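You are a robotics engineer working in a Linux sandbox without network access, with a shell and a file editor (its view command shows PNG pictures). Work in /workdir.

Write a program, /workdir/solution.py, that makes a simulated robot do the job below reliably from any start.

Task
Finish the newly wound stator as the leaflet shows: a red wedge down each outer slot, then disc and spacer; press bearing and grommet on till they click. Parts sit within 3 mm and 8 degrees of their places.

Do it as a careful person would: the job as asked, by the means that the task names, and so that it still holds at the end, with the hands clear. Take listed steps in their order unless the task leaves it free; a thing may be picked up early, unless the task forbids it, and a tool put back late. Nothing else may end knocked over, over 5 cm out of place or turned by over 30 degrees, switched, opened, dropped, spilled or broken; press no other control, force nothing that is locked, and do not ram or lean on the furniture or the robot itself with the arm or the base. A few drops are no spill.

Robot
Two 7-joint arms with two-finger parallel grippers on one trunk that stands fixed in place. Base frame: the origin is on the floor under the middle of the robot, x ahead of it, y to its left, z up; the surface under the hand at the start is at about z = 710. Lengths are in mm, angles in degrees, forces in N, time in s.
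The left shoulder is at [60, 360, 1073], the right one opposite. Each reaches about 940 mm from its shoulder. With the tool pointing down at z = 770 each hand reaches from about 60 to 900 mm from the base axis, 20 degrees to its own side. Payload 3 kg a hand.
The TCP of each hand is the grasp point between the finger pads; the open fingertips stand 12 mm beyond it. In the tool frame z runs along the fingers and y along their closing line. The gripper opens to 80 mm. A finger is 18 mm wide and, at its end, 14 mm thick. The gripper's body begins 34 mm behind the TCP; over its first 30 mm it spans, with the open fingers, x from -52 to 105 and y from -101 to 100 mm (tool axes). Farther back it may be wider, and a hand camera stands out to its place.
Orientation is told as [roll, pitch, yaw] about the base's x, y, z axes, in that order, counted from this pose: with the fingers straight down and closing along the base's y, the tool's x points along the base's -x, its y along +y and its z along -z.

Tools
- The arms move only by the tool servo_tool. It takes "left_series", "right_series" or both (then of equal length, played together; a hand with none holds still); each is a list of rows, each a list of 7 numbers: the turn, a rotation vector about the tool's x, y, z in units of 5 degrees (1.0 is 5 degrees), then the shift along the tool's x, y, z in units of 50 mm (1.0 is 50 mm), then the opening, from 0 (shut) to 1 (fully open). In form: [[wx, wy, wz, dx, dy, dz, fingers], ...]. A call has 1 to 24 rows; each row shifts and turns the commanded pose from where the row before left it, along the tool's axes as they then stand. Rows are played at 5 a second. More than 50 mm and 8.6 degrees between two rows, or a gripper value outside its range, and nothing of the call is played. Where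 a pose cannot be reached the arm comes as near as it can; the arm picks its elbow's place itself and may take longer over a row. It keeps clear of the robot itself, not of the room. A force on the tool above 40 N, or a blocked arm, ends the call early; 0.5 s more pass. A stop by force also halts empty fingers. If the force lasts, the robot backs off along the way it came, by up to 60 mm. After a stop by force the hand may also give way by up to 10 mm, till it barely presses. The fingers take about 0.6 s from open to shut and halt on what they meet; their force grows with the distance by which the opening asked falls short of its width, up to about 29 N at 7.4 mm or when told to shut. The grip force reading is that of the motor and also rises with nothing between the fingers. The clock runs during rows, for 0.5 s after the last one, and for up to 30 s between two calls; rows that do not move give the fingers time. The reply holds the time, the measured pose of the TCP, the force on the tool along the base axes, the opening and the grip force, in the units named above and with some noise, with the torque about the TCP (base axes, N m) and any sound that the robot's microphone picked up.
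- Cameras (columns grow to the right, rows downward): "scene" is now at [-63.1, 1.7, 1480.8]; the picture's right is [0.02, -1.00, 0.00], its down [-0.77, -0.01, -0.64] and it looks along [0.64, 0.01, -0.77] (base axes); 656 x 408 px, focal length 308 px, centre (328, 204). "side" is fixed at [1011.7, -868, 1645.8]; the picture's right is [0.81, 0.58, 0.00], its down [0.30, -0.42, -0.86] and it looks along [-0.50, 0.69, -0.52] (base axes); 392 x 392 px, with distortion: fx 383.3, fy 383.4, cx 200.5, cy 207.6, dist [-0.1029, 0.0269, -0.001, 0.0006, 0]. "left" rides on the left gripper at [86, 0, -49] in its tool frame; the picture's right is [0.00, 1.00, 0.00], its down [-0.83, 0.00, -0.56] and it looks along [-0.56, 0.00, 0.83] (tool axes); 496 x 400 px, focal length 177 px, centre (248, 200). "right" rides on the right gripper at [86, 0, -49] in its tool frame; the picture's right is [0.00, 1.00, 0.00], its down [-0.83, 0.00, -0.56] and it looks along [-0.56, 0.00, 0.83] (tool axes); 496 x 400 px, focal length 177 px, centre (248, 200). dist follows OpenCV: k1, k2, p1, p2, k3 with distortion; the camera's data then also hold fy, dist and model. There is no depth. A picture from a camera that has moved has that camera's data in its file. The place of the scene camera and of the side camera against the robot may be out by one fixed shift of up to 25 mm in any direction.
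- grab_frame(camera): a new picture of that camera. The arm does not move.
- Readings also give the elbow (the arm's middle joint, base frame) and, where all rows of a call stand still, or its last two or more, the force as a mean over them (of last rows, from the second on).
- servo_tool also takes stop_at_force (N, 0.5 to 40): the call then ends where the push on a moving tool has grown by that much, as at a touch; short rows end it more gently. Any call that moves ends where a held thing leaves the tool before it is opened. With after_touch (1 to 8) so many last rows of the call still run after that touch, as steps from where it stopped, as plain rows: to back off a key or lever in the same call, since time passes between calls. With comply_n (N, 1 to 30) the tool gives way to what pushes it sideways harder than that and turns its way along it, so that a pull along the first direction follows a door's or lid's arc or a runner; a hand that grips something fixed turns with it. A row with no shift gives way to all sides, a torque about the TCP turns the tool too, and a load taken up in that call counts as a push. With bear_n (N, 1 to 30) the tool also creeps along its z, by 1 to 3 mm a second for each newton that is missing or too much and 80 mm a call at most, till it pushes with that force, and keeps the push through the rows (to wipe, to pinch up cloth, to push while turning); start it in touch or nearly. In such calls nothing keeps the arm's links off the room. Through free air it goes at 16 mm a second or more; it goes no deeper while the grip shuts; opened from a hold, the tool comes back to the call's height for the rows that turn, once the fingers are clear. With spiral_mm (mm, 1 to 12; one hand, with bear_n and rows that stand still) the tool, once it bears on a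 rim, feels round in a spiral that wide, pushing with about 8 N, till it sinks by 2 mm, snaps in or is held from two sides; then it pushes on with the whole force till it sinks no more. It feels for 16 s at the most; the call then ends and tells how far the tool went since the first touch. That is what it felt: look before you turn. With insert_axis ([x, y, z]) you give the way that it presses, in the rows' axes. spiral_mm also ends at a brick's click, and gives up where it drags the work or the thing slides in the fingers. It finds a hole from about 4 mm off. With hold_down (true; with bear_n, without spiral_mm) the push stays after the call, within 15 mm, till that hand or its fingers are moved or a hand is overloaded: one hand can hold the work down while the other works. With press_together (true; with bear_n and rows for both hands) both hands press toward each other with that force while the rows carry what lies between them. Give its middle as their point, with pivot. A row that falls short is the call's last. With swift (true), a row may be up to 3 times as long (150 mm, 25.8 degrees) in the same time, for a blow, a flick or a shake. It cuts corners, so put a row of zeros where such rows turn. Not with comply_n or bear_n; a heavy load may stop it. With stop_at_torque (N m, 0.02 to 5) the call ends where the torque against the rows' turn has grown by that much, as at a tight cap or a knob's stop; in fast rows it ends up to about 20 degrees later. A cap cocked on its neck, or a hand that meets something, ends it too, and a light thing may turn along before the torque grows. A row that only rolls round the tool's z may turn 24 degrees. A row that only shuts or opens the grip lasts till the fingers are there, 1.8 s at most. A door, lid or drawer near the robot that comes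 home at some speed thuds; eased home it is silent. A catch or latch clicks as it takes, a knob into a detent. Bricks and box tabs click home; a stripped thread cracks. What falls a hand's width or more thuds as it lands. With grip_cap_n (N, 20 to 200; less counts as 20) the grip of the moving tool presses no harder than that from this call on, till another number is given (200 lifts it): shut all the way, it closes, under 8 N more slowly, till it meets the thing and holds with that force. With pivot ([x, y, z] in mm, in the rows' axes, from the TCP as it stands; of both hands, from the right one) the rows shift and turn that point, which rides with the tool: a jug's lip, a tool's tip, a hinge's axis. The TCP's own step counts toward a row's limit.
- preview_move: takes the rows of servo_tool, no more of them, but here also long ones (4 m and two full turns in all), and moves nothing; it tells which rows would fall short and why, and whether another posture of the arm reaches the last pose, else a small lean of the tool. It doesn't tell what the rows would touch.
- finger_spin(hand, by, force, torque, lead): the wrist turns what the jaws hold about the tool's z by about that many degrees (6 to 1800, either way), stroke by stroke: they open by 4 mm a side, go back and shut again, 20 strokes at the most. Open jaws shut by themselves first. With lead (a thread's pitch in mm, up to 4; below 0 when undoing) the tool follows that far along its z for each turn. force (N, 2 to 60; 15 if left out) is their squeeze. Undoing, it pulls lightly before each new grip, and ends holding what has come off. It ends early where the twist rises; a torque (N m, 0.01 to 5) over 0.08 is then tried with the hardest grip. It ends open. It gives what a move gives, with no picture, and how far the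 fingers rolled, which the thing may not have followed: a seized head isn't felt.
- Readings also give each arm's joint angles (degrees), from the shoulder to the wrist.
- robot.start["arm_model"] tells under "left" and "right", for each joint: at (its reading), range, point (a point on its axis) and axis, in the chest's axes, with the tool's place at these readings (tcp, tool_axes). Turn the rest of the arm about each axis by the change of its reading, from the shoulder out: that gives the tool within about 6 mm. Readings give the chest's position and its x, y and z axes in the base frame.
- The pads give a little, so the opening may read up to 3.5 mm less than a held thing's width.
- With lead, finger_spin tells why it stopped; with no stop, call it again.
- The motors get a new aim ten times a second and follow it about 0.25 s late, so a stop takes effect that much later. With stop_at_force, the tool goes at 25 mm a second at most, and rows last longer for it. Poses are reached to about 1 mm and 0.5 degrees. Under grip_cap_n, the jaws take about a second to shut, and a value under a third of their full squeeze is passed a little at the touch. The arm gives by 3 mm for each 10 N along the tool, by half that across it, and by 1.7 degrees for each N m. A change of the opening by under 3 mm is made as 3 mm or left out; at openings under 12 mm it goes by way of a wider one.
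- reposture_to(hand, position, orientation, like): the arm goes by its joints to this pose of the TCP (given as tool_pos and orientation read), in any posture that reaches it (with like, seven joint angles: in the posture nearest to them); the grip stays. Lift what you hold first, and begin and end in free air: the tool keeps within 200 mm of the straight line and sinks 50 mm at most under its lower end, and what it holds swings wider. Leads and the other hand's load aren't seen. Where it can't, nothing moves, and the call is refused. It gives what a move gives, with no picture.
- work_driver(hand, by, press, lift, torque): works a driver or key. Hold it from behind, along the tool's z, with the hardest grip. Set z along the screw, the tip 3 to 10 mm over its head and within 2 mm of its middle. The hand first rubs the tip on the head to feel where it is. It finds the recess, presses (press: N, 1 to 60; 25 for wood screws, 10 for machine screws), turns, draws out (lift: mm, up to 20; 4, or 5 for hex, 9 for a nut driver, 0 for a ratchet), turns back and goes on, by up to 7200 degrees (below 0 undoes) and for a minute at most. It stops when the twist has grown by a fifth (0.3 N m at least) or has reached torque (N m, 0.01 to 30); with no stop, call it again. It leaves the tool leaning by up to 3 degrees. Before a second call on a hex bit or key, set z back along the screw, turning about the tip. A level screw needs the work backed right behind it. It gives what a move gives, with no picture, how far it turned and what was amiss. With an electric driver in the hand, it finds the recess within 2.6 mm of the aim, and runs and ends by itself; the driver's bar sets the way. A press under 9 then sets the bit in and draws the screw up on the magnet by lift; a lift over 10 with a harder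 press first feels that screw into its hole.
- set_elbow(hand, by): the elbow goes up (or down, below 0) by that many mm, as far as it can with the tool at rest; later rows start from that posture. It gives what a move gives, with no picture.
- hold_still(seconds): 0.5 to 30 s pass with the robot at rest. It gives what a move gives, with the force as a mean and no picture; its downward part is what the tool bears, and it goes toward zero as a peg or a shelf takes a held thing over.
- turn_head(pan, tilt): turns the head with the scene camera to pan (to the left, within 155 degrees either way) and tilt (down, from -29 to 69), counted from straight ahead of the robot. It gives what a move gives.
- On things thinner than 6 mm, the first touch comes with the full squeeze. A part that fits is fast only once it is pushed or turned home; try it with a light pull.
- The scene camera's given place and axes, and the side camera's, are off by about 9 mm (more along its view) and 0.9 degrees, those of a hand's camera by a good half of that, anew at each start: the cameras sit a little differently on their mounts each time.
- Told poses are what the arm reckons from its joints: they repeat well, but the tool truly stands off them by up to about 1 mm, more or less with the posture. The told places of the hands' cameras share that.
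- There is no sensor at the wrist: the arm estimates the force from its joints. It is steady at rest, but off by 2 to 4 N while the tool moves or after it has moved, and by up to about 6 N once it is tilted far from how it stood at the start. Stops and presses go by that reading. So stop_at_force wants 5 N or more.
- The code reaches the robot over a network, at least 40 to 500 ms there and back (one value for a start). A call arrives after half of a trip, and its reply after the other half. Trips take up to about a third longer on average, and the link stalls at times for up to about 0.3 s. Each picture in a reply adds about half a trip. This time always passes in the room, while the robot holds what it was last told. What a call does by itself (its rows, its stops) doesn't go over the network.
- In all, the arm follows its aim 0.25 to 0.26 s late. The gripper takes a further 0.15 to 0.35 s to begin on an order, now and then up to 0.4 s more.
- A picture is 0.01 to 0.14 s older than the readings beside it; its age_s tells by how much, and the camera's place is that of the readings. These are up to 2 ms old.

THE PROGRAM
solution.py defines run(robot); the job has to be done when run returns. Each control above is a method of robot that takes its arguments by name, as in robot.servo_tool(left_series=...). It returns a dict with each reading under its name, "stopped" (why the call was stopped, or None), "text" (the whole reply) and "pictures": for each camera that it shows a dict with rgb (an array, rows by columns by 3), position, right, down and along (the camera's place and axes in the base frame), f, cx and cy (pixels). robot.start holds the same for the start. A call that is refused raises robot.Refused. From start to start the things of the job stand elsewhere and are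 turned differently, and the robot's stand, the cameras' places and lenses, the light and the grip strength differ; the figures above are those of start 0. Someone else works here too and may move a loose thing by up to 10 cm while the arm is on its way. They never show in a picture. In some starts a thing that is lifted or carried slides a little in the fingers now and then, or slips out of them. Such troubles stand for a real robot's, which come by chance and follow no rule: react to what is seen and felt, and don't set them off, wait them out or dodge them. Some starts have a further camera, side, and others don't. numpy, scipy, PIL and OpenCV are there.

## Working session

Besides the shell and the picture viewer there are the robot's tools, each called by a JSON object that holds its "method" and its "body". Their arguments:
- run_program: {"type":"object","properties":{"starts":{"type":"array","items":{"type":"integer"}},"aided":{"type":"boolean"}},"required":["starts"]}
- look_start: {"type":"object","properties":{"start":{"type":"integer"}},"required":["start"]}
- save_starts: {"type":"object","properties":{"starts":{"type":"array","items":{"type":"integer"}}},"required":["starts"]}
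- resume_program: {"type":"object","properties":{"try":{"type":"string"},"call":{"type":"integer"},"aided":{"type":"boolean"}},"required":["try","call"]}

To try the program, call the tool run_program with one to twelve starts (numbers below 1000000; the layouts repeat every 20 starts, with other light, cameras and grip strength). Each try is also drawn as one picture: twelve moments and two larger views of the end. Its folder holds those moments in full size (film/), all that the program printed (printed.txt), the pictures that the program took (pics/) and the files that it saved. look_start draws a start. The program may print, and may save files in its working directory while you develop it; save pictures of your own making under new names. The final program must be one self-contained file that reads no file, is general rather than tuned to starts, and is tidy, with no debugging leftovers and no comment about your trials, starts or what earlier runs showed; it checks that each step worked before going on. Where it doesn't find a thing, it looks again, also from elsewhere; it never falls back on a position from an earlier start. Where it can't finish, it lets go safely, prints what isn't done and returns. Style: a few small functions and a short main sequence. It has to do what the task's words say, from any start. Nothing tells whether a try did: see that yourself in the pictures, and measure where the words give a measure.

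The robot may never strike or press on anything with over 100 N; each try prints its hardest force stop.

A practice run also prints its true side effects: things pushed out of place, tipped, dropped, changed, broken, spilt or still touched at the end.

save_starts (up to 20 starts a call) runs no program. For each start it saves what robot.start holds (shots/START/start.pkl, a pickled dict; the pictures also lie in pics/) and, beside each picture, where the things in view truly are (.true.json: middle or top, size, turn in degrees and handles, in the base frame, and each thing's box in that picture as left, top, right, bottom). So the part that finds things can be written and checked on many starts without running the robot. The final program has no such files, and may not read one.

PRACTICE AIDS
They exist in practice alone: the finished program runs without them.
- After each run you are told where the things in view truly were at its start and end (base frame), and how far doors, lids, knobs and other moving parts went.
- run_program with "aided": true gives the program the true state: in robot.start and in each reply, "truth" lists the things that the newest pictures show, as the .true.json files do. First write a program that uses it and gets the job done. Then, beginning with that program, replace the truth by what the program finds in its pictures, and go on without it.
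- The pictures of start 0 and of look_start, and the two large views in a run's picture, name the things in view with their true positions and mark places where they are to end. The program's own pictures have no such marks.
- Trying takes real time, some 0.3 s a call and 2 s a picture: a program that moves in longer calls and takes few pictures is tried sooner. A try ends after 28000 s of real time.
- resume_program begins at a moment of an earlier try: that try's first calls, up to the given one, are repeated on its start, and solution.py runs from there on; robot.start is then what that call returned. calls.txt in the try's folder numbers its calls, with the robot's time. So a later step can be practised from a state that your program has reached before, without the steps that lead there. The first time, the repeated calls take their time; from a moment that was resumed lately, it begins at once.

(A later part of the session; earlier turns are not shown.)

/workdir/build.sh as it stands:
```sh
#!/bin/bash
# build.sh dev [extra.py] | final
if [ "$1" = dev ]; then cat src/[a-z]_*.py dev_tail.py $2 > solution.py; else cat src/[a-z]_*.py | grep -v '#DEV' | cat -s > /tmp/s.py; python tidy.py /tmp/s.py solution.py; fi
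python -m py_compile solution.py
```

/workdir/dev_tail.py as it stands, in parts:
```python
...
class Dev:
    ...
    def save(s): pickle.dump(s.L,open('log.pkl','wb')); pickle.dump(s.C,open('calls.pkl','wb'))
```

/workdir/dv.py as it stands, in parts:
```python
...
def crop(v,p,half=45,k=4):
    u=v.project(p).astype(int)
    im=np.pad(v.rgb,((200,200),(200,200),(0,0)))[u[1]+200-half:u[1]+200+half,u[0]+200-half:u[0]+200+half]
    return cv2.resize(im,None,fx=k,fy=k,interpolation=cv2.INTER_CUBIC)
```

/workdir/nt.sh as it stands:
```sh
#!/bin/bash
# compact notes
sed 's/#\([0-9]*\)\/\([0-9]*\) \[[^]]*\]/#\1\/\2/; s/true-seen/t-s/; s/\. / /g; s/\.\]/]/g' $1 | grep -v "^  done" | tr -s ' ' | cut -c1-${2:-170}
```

{"method": "run_program", "body": {"starts": [100,101,102,103,104,105,106,107,108,109]}}

```text
start 100: the program ran to its end; ended at 791 s after 473 calls; force stops 0; side effects: none; picture: runs/027_start100/film.png
truly, at the start (base frame, mm): long red wedge middle [513.0, 230.0, 735.0], turned -90.0 degrees; long red wedge middle [513.0, -170.0, 735.0], turned -90.0 degrees; long red wedge middle [513.0, 198.0, 735.0], turned -90.0 degrees; long red wedge middle [513.0, -202.0, 735.0], turned -90.0 degrees; long red wedge middle [513.0, 166.0, 735.0], turned -90.0 degrees; long red wedge middle [513.0, -234.0, 735.0], turned -90.0 degrees; long red wedge middle [513.0, 134.0, 735.0], turned -90.0 degrees; long red wedge middle [513.0, -266.0, 735.0], turned -90.0 degrees; long red wedge middle [513.0, 102.0, 735.0], turned -90.0 degrees; long red wedge middle [513.0, -298.0, 735.0], turned -90.0 degrees; long red wedge middle [513.0, 70.0, 735.0], turned -90.0 degrees; long red wedge middle [513.0, -330.0, 735.0], turned -90.0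 degrees; green insulating disc middle [597.0, 195.0, 731.0], turned -90.0 degrees; brass spacer middle [620.0, 77.0, 723.0], turned 47.0 degrees; orange sealed bearing middle [614.0, -247.0, 723.0], turned -34.0 degrees; black grommet middle [553.0, -209.0, 725.0], turned 100.0 degrees
truly, at the end (base frame, mm): long red wedge middle [550.0, 10.0, 767.0], turned -75.0 degrees; long red wedge middle [625.0, -66.0, 767.0], turned -15.0 degrees; long red wedge middle [521.0, -6.0, 767.0], turned -45.0 degrees; long red wedge middle [608.0, -94.0, 767.0], turned -48.0 degrees; long red wedge middle [506.0, -33.0, 767.0], turned -16.0 degrees; long red wedge middle [580.0, -109.0, 767.0], turned -75.0 degrees; long red wedge middle [581.0, 10.0, 767.0], turned -105.0 degrees; long red wedge middle [505.0, -65.0, 767.0], turned -165.0 degrees; long red wedge middle [609.0, -6.0, 767.0], turned -135.0 degrees; long red wedge middle [521.0, -93.0, 767.0], turned -135.0 degrees; long red wedge middle [625.0, -34.0, 767.0], turned -165.0 degrees; long red wedge middle [548.0, -109.0, 767.0], turned -105.0 degrees; green insulating disc middle [565.0, -50.0, 773.0], turned -91.0 degrees; brass spacer middle [565.0, -50.0, 783.0], turned 26.0 degrees; orange sealed bearing middle [565.0, -50.0, 794.0], turned -34.0 degrees; black grommet middle [565.0, -50.0, 835.0], turned 72.0 degrees
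The stator is finished.

start 101: the program ran to its end; ended at 716 s after 488 calls; force stops 0; side effects: none; picture: runs/027_start101/film.png
truly, at the start (base frame, mm): long red wedge middle [463.0, 380.0, 735.0], turned -90.0 degrees; long red wedge middle [456.0, -18.0, 735.0], turned -92.0 degrees; long red wedge middle [463.0, 348.0, 735.0], turned -90.0 degrees; long red wedge middle [463.0, 316.0, 735.0], turned -90.0 degrees; long red wedge middle [463.0, 284.0, 735.0], turned -90.0 degrees; long red wedge middle [463.0, 252.0, 735.0], turned -90.0 degrees; long red wedge middle [463.0, 220.0, 735.0], turned -90.0 degrees; green insulating disc middle [547.0, 345.0, 731.0], turned -90.0 degrees; brass spacer middle [541.0, 226.0, 723.0], turned -179.0 degrees; orange sealed bearing middle [511.0, -209.0, 721.0], turned 121.0 degrees; black grommet middle [597.0, -90.0, 721.0], turned -69.0 degrees; newly wound stator middle [515.0, 100.0, 781.0], turned -90.0 degrees; wedge and bearing board middle [505.0, -100.0, 720.0], turned -92.0 degrees; wedging block middle [515.0, 100.0, 730.0], turned -90.0 degrees; wedge and disc board middle [515.0, 300.0, 720.0], turned -90.0 degrees; copper wire middle [630.0, 583.0, 718.0]
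truly, at the end (base frame, mm): long red wedge middle [499.0, 159.0, 767.0], turned -75.0 degrees; long red wedge middle [531.0, 159.0, 767.0], turned -108.0 degrees; long red wedge middle [558.0, 143.0, 767.0], turned -135.0 degrees; long red wedge middle [574.0, 116.0, 767.0], turned -165.0 degrees; green insulating disc middle [514.0, 100.0, 773.0], turned -90.0 degrees; brass spacer middle [515.0, 100.0, 783.0], turned 153.0 degrees; orange sealed bearing middle [515.0, 100.0, 794.0], turned -168.0 degrees; black grommet middle [515.0, 100.0, 835.0], turned -77.0 degrees; copper wire middle [630.0, 583.0, 718.0]; wedge and disc board middle [515.0, 300.0, 720.0], turned -90.0 degrees
truly, parts that move: red side cutters handle turns from 0 (shut) to 38 (open) degrees: -0 at the start, -0 to -0 on the way, -0 at the end
The stator is finished.

start 102: the program ran to its end; ended at 702 s after 442 calls; force stops 0; side effects: none; picture: runs/027_start102/film.png
truly, at the start (base frame, mm): long red wedge middle [508.0, -111.0, 735.0], turned -89.0 degrees; long red wedge middle [513.0, 216.0, 735.0], turned -90.0 degrees; long red wedge middle [513.0, 184.0, 735.0], turned -90.0 degrees; long red wedge middle [513.0, 152.0, 735.0], turned -90.0 degrees; long red wedge middle [513.0, 120.0, 735.0], turned -90.0 degrees; green insulating disc middle [597.0, 245.0, 731.0], turned -90.0 degrees; brass spacer middle [581.0, 154.0, 723.0], turned 45.0 degrees; orange sealed bearing middle [623.0, -157.0, 723.0], turned -79.0 degrees; black grommet middle [606.0, -264.0, 725.0], turned -143.0 degrees; wedge and disc board middle [565.0, 200.0, 720.0], turned -90.0 degrees; wedge and bearing board middle [562.0, -190.0, 720.0], turned -89.0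 degrees; stator leaflet middle [756.0, 52.0, 844.0], turned -90.0 degrees; newly wound stator middle [565.0, 0.0, 781.0], turned -90.0 degrees; wedging block middle [565.0, 0.0, 730.0], turned -90.0 degrees; copper wire middle [680.0, 483.0, 718.0]; work cloth middle [928.0, 243.0, 711.0], its own corners [[647.0, 641.0, 712.0], [697.0, -173.0, 710.0], [1175.0, -111.0, 710.0], [1165.0, 625.0, 711.0]], 100% lying open
truly, at the end (base frame, mm): long red wedge middle [551.0, 60.0, 767.0], turned -77.0 degrees; long red wedge middle [624.0, -18.0, 767.0], turned -18.0 degrees; long red wedge middle [523.0, 45.0, 767.0], turned -47.0 degrees; long red wedge middle [607.0, -46.0, 767.0], turned -47.0 degrees; long red wedge middle [506.0, 18.0, 767.0], turned -17.0 degrees; long red wedge middle [578.0, -60.0, 767.0], turned -77.0 degrees; long red wedge middle [583.0, 59.0, 767.0], turned -106.0 degrees; long red wedge middle [505.0, -14.0, 767.0], turned -167.0 degrees; long red wedge middle [610.0, 42.0, 767.0], turned -137.0 degrees; long red wedge middle [520.0, -42.0, 767.0], turned -137.0 degrees; long red wedge middle [625.0, 13.0, 767.0], turned -166.0 degrees; long red wedge middle [547.0, -59.0, 767.0], turned -106.0 degrees; green insulating disc middle [564.0, 0.0, 773.0], turned -90.0 degrees; brass spacer middle [565.0, -1.0, 783.0], turned 14.0 degrees; orange sealed bearing middle [565.0, 0.0, 794.0], turned -70.0 degrees; black grommet middle [565.0, 0.0, 835.0], turned -143.0 degrees
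truly, parts that move: red side cutters handle turns from 0 (shut) to 38 (open) degrees: -0 at the start, -0 to -0 on the way, -0 at the end
The stator is finished.

start 103: the program ran to its end; ended at 784 s after 464 calls; force stops 0; side effects: none; picture: runs/027_start103/film.png
truly, at the start (base frame, mm): long red wedge middle [463.0, -20.0, 735.0], turned -90.0 degrees; long red wedge middle [455.0, 347.0, 735.0], turned -88.0 degrees; long red wedge middle [463.0, -52.0, 735.0], turned -90.0 degrees; long red wedge middle [456.0, 315.0, 735.0], turned -88.0 degrees; long red wedge middle [463.0, -84.0, 735.0], turned -90.0 degrees; long red wedge middle [457.0, 283.0, 735.0], turned -88.0 degrees; long red wedge middle [463.0, -116.0, 735.0], turned -90.0 degrees; long red wedge middle [458.0, 251.0, 735.0], turned -88.0 degrees; long red wedge middle [459.0, 219.0, 735.0], turned -88.0 degrees; green insulating disc middle [539.0, 347.0, 731.0], turned -88.0 degrees; brass spacer middle [537.0, 229.0, 723.0], turned -3.0 degrees; orange sealed bearing middle [423.0, -192.0, 720.0], turned -174.0 degrees; black grommet middle [423.0, -135.0, 721.0], turned -76.0 degrees; wedge and disc board middle [509.0, 301.0, 720.0], turned -88.0 degrees; wedge and bearing board middle [515.0, -100.0, 720.0], turned -90.0 degrees; newly wound stator middle [515.0, 100.0, 781.0], turned -90.0 degrees
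truly, at the end (base frame, mm): long red wedge middle [499.0, 159.0, 767.0], turned -76.0 degrees; long red wedge middle [574.0, 84.0, 767.0], turned -14.0 degrees; long red wedge middle [471.0, 143.0, 767.0], turned -45.0 degrees; long red wedge middle [558.0, 56.0, 767.0], turned -43.0 degrees; long red wedge middle [455.0, 116.0, 767.0], turned -14.0 degrees; long red wedge middle [531.0, 40.0, 767.0], turned -75.0 degrees; long red wedge middle [530.0, 160.0, 767.0], turned -105.0 degrees; long red wedge middle [455.0, 84.0, 767.0], turned -165.0 degrees; long red wedge middle [558.0, 144.0, 767.0], turned -135.0 degrees; long red wedge middle [471.0, 56.0, 767.0], turned -135.0 degrees; long red wedge middle [574.0, 116.0, 767.0], turned -162.0 degrees; long red wedge middle [499.0, 40.0, 767.0], turned -105.0 degrees; green insulating disc middle [515.0, 100.0, 773.0], turned -88.0 degrees; brass spacer middle [515.0, 100.0, 783.0], turned 52.0 degrees; orange sealed bearing middle [515.0, 100.0, 794.0], turned -175.0 degrees; black grommet middle [515.0, 100.0, 835.0], turned -78.0 degrees
truly, parts that move: red side cutters handle turns from 0 (shut) to 38 (open) degrees: -0 at the start, -0 to -0 on the way, -0 at the end
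The stator is finished.

start 104: the program ran to its end; ended at 921 s after 606 calls; force stops 0; side effects: none; picture: runs/027_start104/film.png
truly, at the start (base frame, mm): long red wedge middle [456.0, -136.0, 735.0], turned -90.0 degrees; long red wedge middle [463.0, 248.0, 735.0], turned -90.0 degrees; long red wedge middle [463.0, 216.0, 735.0], turned -90.0 degrees; long red wedge middle [463.0, 184.0, 735.0], turned -90.0 degrees; long red wedge middle [457.0, -232.0, 735.0], turned -90.0 degrees; long red wedge middle [463.0, 152.0, 735.0], turned -90.0 degrees; long red wedge middle [457.0, -264.0, 735.0], turned -90.0 degrees; long red wedge middle [463.0, 120.0, 735.0], turned -90.0 degrees; long red wedge middle [457.0, -296.0, 735.0], turned -90.0 degrees; green insulating disc middle [547.0, 245.0, 731.0], turned -90.0 degrees; brass spacer middle [500.0, 106.0, 723.0], turned 25.0 degrees; orange sealed bearing middle [524.0, -199.0, 723.0], turned 122.0 degrees; black grommet middle [546.0, -121.0, 725.0], turned 148.0 degrees; newly wound stator middle [515.0, 0.0, 781.0], turned -90.0 degrees; wedge and bearing board middle [509.0, -216.0, 720.0], turned -90.0 degrees; wedging block middle [515.0, 0.0, 730.0], turned -90.0 degrees
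truly, at the end (base frame, mm): long red wedge middle [499.0, 60.0, 767.0], turned -75.0 degrees; long red wedge middle [575.0, -15.0, 767.0], turned -15.0 degrees; long red wedge middle [471.0, 44.0, 767.0], turned -45.0 degrees; long red wedge middle [559.0, -43.0, 767.0], turned -47.0 degrees; long red wedge middle [455.0, 16.0, 767.0], turned -15.0 degrees; long red wedge middle [532.0, -59.0, 767.0], turned -78.0 degrees; long red wedge middle [531.0, 60.0, 767.0], turned -104.0 degrees; long red wedge middle [456.0, -16.0, 767.0], turned -165.0 degrees; long red wedge middle [559.0, 44.0, 767.0], turned -135.0 degrees; long red wedge middle [471.0, -44.0, 767.0], turned -135.0 degrees; long red wedge middle [575.0, 16.0, 767.0], turned -165.0 degrees; long red wedge middle [499.0, -60.0, 767.0], turned -102.0 degrees; green insulating disc middle [515.0, 0.0, 773.0], turned -85.0 degrees; brass spacer middle [515.0, 0.0, 783.0], turned 17.0 degrees; orange sealed bearing middle [515.0, 0.0, 794.0], turned 122.0 degrees; black grommet middle [515.0, 0.0, 835.0], turned 172.0 degrees
truly, parts that move: red side cutters handle turns from 0 (shut) to 38 (open) degrees: -0 at the start, -0 to -0 on the way, -0 at the end
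The stator is finished.

start 105: the program ran to its end; ended at 621 s after 435 calls; force stops 0; side effects: none; picture: runs/027_start105/film.png
truly, at the start (base frame, mm): long red wedge middle [455.0, 381.0, 735.0], turned -87.0 degrees; long red wedge middle [458.0, 317.0, 735.0], turned -87.0 degrees; long red wedge middle [459.0, 285.0, 735.0], turned -87.0 degrees; long red wedge middle [461.0, 253.0, 735.0], turned -87.0 degrees; long red wedge middle [462.0, 221.0, 735.0], turned -87.0 degrees; long red wedge middle [463.0, -180.0, 735.0], turned -90.0 degrees; green insulating disc middle [540.0, 349.0, 731.0], turned -87.0 degrees; brass spacer middle [570.0, 234.0, 723.0], turned -77.0 degrees; orange sealed bearing middle [558.0, -11.0, 723.0], turned -140.0 degrees; black grommet middle [518.0, -99.0, 725.0], turned -127.0 degrees; wedge and disc board middle [510.0, 303.0, 720.0], turned -87.0 degrees; wedge and bearing board middle [515.0, -100.0, 720.0], turned -90.0 degrees; newly wound stator middle [515.0, 100.0, 781.0], turned -90.0 degrees; stator leaflet middle [706.0, 152.0, 844.0], turned -90.0 degrees; wedging block middle [515.0, 100.0, 730.0], turned -90.0 degrees; copper wire middle [630.0, 583.0, 718.0]
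truly, at the end (base frame, mm): long red wedge middle [500.0, 160.0, 767.0], turned -75.0 degrees; long red wedge middle [575.0, 84.0, 767.0], turned -16.0 degrees; long red wedge middle [472.0, 144.0, 767.0], turned -45.0 degrees; long red wedge middle [559.0, 56.0, 767.0], turned -45.0 degrees; long red wedge middle [456.0, 117.0, 767.0], turned -15.0 degrees; long red wedge middle [531.0, 40.0, 767.0], turned -78.0 degrees; long red wedge middle [532.0, 160.0, 767.0], turned -105.0 degrees; long red wedge middle [456.0, 85.0, 767.0], turned -165.0 degrees; long red wedge middle [471.0, 57.0, 767.0], turned -135.0 degrees; long red wedge middle [575.0, 115.0, 767.0], turned -164.0 degrees; long red wedge middle [499.0, 40.0, 767.0], turned -105.0 degrees; green insulating disc middle [516.0, 100.0, 773.0], turned -87.0 degrees; brass spacer middle [515.0, 100.0, 783.0], turned -96.0 degrees; orange sealed bearing middle [515.0, 100.0, 794.0], turned -119.0 degrees; black grommet middle [515.0, 100.0, 835.0], turned -125.0 degrees; copper wire middle [630.0, 583.0, 718.0]
The stator is finished.

start 106: the program ran to its end; ended at 952 s after 543 calls; force stops 0; side effects: none; picture: runs/027_start106/film.png
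truly, at the start (base frame, mm): long red wedge middle [513.0, 230.0, 735.0], turned -90.0 degrees; long red wedge middle [513.0, 198.0, 735.0], turned -90.0 degrees; long red wedge middle [513.0, 166.0, 735.0], turned -90.0 degrees; long red wedge middle [513.0, 134.0, 735.0], turned -90.0 degrees; long red wedge middle [513.0, 102.0, 735.0], turned -90.0 degrees; long red wedge middle [513.0, 70.0, 735.0], turned -90.0 degrees; green insulating disc middle [597.0, 195.0, 731.0], turned -90.0 degrees; brass spacer middle [563.0, 97.0, 723.0], turned 82.0 degrees; orange sealed bearing middle [569.0, -217.0, 723.0], turned -131.0 degrees; black grommet middle [680.0, -257.0, 717.0], turned 45.0 degrees; wedge and disc board middle [565.0, 150.0, 720.0], turned -90.0 degrees; wedge and bearing board middle [565.0, -250.0, 720.0], turned -90.0 degrees; newly wound stator middle [565.0, -50.0, 781.0], turned -90.0 degrees; stator leaflet middle [756.0, 2.0, 844.0], turned -90.0 degrees; wedging block middle [565.0, -50.0, 730.0], turned -90.0 degrees; copper wire middle [680.0, 433.0, 718.0]
truly, at the end (base frame, mm): long red wedge middle [548.0, 9.0, 767.0], turned -74.0 degrees; long red wedge middle [625.0, -65.0, 767.0], turned -15.0 degrees; long red wedge middle [521.0, -8.0, 767.0], turned -45.0 degrees; long red wedge middle [609.0, -94.0, 767.0], turned -45.0 degrees; long red wedge middle [505.0, -36.0, 767.0], turned -14.0 degrees; long red wedge middle [582.0, -110.0, 767.0], turned -75.0 degrees; long red wedge middle [580.0, 9.0, 767.0], turned -104.0 degrees; long red wedge middle [505.0, -68.0, 767.0], turned -164.0 degrees; long red wedge middle [608.0, -6.0, 767.0], turned -134.0 degrees; long red wedge middle [522.0, -95.0, 767.0], turned -134.0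 degrees; long red wedge middle [624.0, -33.0, 767.0], turned -162.0 degrees; long red wedge middle [550.0, -111.0, 767.0], turned -104.0 degrees; green insulating disc middle [565.0, -50.0, 773.0], turned -90.0 degrees; brass spacer middle [565.0, -51.0, 783.0], turned 43.0 degrees; orange sealed bearing middle [565.0, -51.0, 794.0], turned -102.0 degrees; black grommet middle [565.0, -51.0, 835.0], turned 34.0 degrees
truly, parts that move: red side cutters handle turns from 0 (shut) to 38 (open) degrees: -0 at the start, -0 to -0 on the way, -0 at the end
The stator is finished.

start 107: the program ran to its end; ended at 874 s after 491 calls; force stops 0; side effects: none; picture: runs/027_start107/film.png
truly, at the start (base frame, mm): long red wedge middle [463.0, -70.0, 735.0], turned -90.0 degrees; long red wedge middle [463.0, -102.0, 735.0], turned -90.0 degrees; long red wedge middle [463.0, -134.0, 735.0], turned -90.0 degrees; long red wedge middle [463.0, 234.0, 735.0], turned -90.0 degrees; long red wedge middle [463.0, -166.0, 735.0], turned -90.0 degrees; long red wedge middle [463.0, 202.0, 735.0], turned -90.0 degrees; long red wedge middle [463.0, -198.0, 735.0], turned -90.0 degrees; long red wedge middle [463.0, 170.0, 735.0], turned -90.0 degrees; long red wedge middle [463.0, -230.0, 735.0], turned -90.0 degrees; green insulating disc middle [547.0, 295.0, 731.0], turned -90.0 degrees; brass spacer middle [547.0, 200.0, 723.0], turned -90.0 degrees; orange sealed bearing middle [516.0, -240.0, 723.0], turned 161.0 degrees; black grommet middle [632.0, -205.0, 717.0], turned -135.0 degrees; wedge and disc board middle [515.0, 250.0, 720.0], turned -90.0 degrees; stator leaflet middle [706.0, 102.0, 844.0], turned -90.0 degrees;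 newly wound stator middle [515.0, 50.0, 781.0], turned -90.0 degrees
truly, at the end (base frame, mm): long red wedge middle [499.0, 110.0, 767.0], turned -73.0 degrees; long red wedge middle [575.0, 34.0, 767.0], turned -15.0 degrees; long red wedge middle [471.0, 94.0, 767.0], turned -45.0 degrees; long red wedge middle [559.0, 6.0, 767.0], turned -46.0 degrees; long red wedge middle [456.0, 66.0, 767.0], turned -14.0 degrees; long red wedge middle [531.0, -10.0, 767.0], turned -74.0 degrees; long red wedge middle [531.0, 110.0, 767.0], turned -105.0 degrees; long red wedge middle [471.0, 6.0, 767.0], turned -135.0 degrees; long red wedge middle [559.0, 94.0, 767.0], turned -135.0 degrees; long red wedge middle [499.0, -10.0, 767.0], turned -103.0 degrees; long red wedge middle [575.0, 66.0, 767.0], turned -165.0 degrees; long red wedge middle [456.0, 34.0, 767.0], turned -165.0 degrees; green insulating disc middle [515.0, 50.0, 773.0], turned -90.0 degrees; brass spacer middle [515.0, 50.0, 783.0], turned -115.0 degrees; orange sealed bearing middle [515.0, 50.0, 794.0], turned 161.0 degrees; black grommet middle [515.0, 50.0, 835.0], turned -127.0 degrees
The stator is finished.

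start 108: the program ran to its end; ended at 753 s after 480 calls; force stops 0; side effects: none; picture: runs/027_start108/film.png
truly, at the start (base frame, mm): long red wedge middle [454.0, -59.0, 735.0], turned -89.0 degrees; long red wedge middle [454.0, -91.0, 735.0], turned -89.0 degrees; long red wedge middle [463.0, 266.0, 735.0], turned -90.0 degrees; long red wedge middle [463.0, 234.0, 735.0], turned -90.0 degrees; long red wedge middle [463.0, 202.0, 735.0], turned -90.0 degrees; long red wedge middle [455.0, -187.0, 735.0], turned -89.0 degrees; long red wedge middle [463.0, 170.0, 735.0], turned -90.0 degrees; long red wedge middle [456.0, -219.0, 735.0], turned -89.0 degrees; green insulating disc middle [547.0, 295.0, 731.0], turned -90.0 degrees; brass spacer middle [577.0, 188.0, 723.0], turned -29.0 degrees; orange sealed bearing middle [516.0, -147.0, 723.0], turned -152.0 degrees; black grommet middle [605.0, -222.0, 717.0], turned 148.0 degrees; newly wound stator middle [515.0, 50.0, 781.0], turned -90.0 degrees; wedge and bearing board middle [507.0, -138.0, 720.0], turned -89.0 degrees; stator leaflet middle [706.0, 102.0, 844.0], turned -90.0 degrees; wedging block middle [515.0, 50.0, 730.0], turned -90.0 degrees
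truly, at the end (base frame, mm): long red wedge middle [499.0, 109.0, 767.0], turned -75.0 degrees; long red wedge middle [574.0, 34.0, 767.0], turned -16.0 degrees; long red wedge middle [471.0, 93.0, 767.0], turned -45.0 degrees; long red wedge middle [559.0, 6.0, 767.0], turned -45.0 degrees; long red wedge middle [455.0, 65.0, 767.0], turned -15.0 degrees; long red wedge middle [531.0, -10.0, 767.0], turned -75.0 degrees; long red wedge middle [530.0, 109.0, 767.0], turned -105.0 degrees; long red wedge middle [455.0, 33.0, 767.0], turned -165.0 degrees; long red wedge middle [471.0, 5.0, 767.0], turned -133.0 degrees; long red wedge middle [574.0, 66.0, 767.0], turned -166.0 degrees; long red wedge middle [499.0, -10.0, 767.0], turned -105.0 degrees; green insulating disc middle [514.0, 50.0, 773.0], turned -90.0 degrees; brass spacer middle [515.0, 50.0, 783.0], turned -46.0 degrees; orange sealed bearing middle [515.0, 50.0, 794.0], turned -152.0 degrees; black grommet middle [515.0, 50.0, 835.0], turned 148.0 degrees; wedge and disc board middle [515.0, 250.0, 720.0], turned -90.0 degrees
truly, parts that move: red side cutters handle turns from 0 (shut) to 38 (open) degrees: -0 at the start, -0 to -0 on the way, -0 at the end
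The stator is finished.

start 109: the program ran to its end; ended at 614 s after 417 calls; force stops 0; side effects: none; picture: runs/027_start109/film.png
truly, at the start (base frame, mm): long red wedge middle [463.0, 280.0, 735.0], turned -90.0 degrees; long red wedge middle [463.0, 248.0, 735.0], turned -90.0 degrees; long red wedge middle [463.0, 216.0, 735.0], turned -90.0 degrees; long red wedge middle [463.0, 184.0, 735.0], turned -90.0 degrees; long red wedge middle [463.0, 152.0, 735.0], turned -90.0 degrees; long red wedge middle [463.0, 120.0, 735.0], turned -90.0 degrees; green insulating disc middle [547.0, 245.0, 731.0], turned -90.0 degrees; brass spacer middle [500.0, 122.0, 723.0], turned 178.0 degrees; orange sealed bearing middle [527.0, -291.0, 723.0], turned -96.0 degrees; black grommet middle [514.0, -222.0, 725.0], turned -108.0 degrees; stator leaflet middle [706.0, 52.0, 844.0], turned -90.0 degrees; wedge and disc board middle [515.0, 200.0, 720.0], turned -90.0 degrees; wedge and bearing board middle [515.0, -200.0, 720.0], turned -90.0 degrees; newly wound stator middle [515.0, 0.0, 781.0], turned -90.0 degrees; wedging block middle [515.0, 0.0, 730.0], turned -90.0 degrees; copper wire middle [630.0, 483.0, 718.0]
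truly, at the end (base frame, mm): long red wedge middle [499.0, 59.0, 767.0], turned -75.0 degrees; long red wedge middle [574.0, -15.0, 767.0], turned -15.0 degrees; long red wedge middle [471.0, 43.0, 767.0], turned -45.0 degrees; long red wedge middle [559.0, -44.0, 767.0], turned -46.0 degrees; long red wedge middle [455.0, 15.0, 767.0], turned -15.0 degrees; long red wedge middle [531.0, -59.0, 767.0], turned -76.0 degrees; long red wedge middle [531.0, 60.0, 767.0], turned -105.0 degrees; long red wedge middle [455.0, -16.0, 767.0], turned -165.0 degrees; long red wedge middle [558.0, 44.0, 767.0], turned -134.0 degrees; long red wedge middle [472.0, -44.0, 767.0], turned -134.0 degrees; long red wedge middle [575.0, 16.0, 767.0], turned -164.0 degrees; long red wedge middle [499.0, -60.0, 767.0], turned -105.0 degrees; green insulating disc middle [515.0, 0.0, 773.0], turned -90.0 degrees; brass spacer middle [514.0, 0.0, 783.0], turned -141.0 degrees; orange sealed bearing middle [515.0, 0.0, 794.0], turned -96.0 degrees; black grommet middle [515.0, 0.0, 835.0], turned -107.0 degrees
The stator is finished.
```

```bash
cd /workdir; ls runs/027_start101 runs/027_start101/film; ls runs/027_start101/pics | tail -5; cat runs/027_start101/printed.txt; cmp solution.py final_v1.py && echo same
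```

```text
runs/027_start101:
calls.txt
film
film.png
pics
printed.txt
solution.py

runs/027_start101/film:
00_0s.png
01_37s.png
02_60s.png
03_95s.png
04_122s.png
05_177s.png
06_223s.png
07_309s.png
08_381s.png
09_530s.png
10_621s.png
11_716s.png
509_right.png
511_right.json
511_right.png
517_right.json
517_right.png
The stator is finished.
same
```

View /workdir/runs/027_start101/film.png

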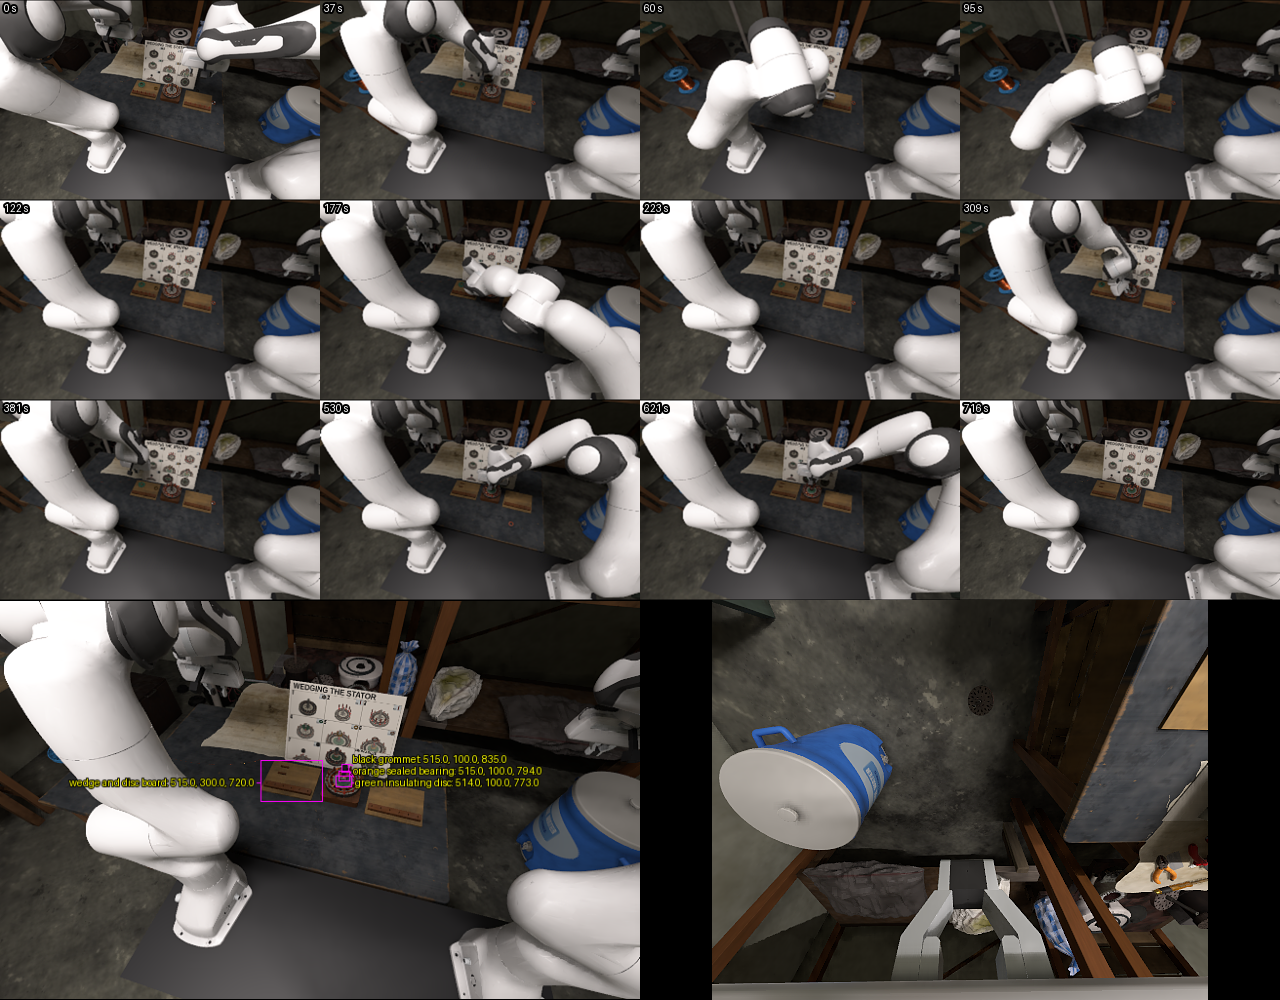

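```bash
cd /workdir; cat > lastpics.py <<'EOF'
import sys,glob,json,numpy as np,cv2
from PIL import Image
tiles=[]
for d in sys.argv[1:]:
    fs=sorted(glob.glob(f'runs/{d}/pics/*.png'),key=lambda f:int(f.split('/')[-1].split('_')[0]))
    fs=[f for f in fs if 'left' in f.split('/')[-1] or 'right' in f.split('/')[-1]]
    im=Image.open(fs[-1]).convert('RGB'); print(d,fs[-1],im.size)
    a=np.array(im.crop((98,110,398,360)).resize((600,500),Image.LANCZOS)); cv2.putText(a,d,(5,20),0,0.7,(255,255,0),2); tiles.append(a)
while len(tiles)%2: tiles.append(0*tiles[0])
Image.fromarray(np.vstack([np.hstack(tiles[i:i+2]) for i in range(0,len(tiles),2)])).save('/tmp/m.png')
EOF
python lastpics.py 027_start101 027_start105; tail -30 runs/027_start101/calls.txt | cut -c1-200; ls runs/027_start101/pics | grep png | tail -30 | tr '\n' ' '
```

```text
027_start101 runs/027_start101/pics/517_right.png (496, 400)
027_start105 runs/027_start105/pics/463_right.png (496, 400)
459 671.5 s grab_frame
460 673.7 s servo_tool
461 673.8 s grab_frame
462 677.4 s servo_tool
463 679.8 s servo_tool
464 681.4 s servo_tool
465 682.5 s servo_tool
466 684.9 s servo_tool
467 685.0 s grab_frame
468 686.0 s servo_tool
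469 687.1 s servo_tool
470 688.0 s servo_tool
471 689.0 s servo_tool
472 690.0 s servo_tool
473 691.0 s servo_tool
474 691.9 s servo_tool
475 692.9 s servo_tool
476 694.4 s servo_tool
477 699.7 s servo_tool
478 701.3 s servo_tool
479 702.2 s servo_tool
480 703.5 s servo_tool
481 704.5 s servo_tool
482 705.8 s servo_tool
483 707.5 s servo_tool
484 710.1 s servo_tool
485 711.0 s servo_tool
486 712.0 s servo_tool
487 713.2 s servo_tool
488 715.8 s reposture_to
403_right.png 405_right.png 407_right.png 409_right.png 412_right.png 414_right.png 416_right.png 430_right.png 432_right.png 436_left.png 438_left.png 443_right.png 445_right.png 449_left.png 451_left.png 455_right.png 457_right.png 460_right.png 462_right.png 464_right.png 471_right.png 487_right.png 489_right.png 491_right.png 493_right.png 495_right.png 507_right.png 509_right.png 511_right.png 517_right.png 
```

View /tmp/m.png

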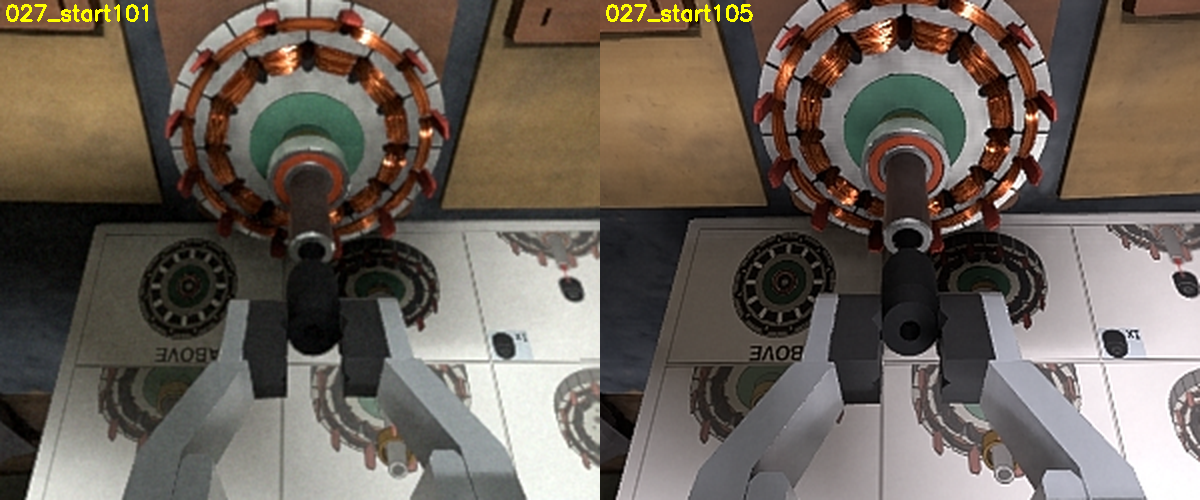

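```bash
cd /workdir; ./build.sh dev; cat > sm.sh <<'EOF'
#!/bin/bash
# summary of the unusual events of a run
for d in runs/$1_start*; do echo "== $d"; ./nt.sh $d/notes.txt 400 | grep -E "SLIPPED|left the|FAILED|CRASH|Traceback|Unfinished|thud|spiral|recentre|handover|survey wedge|inspect wedge|slot -?[0-9]+ [3-9] " | cut -c1-${2:-130}; done
EOF
chmod +x sm.sh
```

```text
(no output)
```

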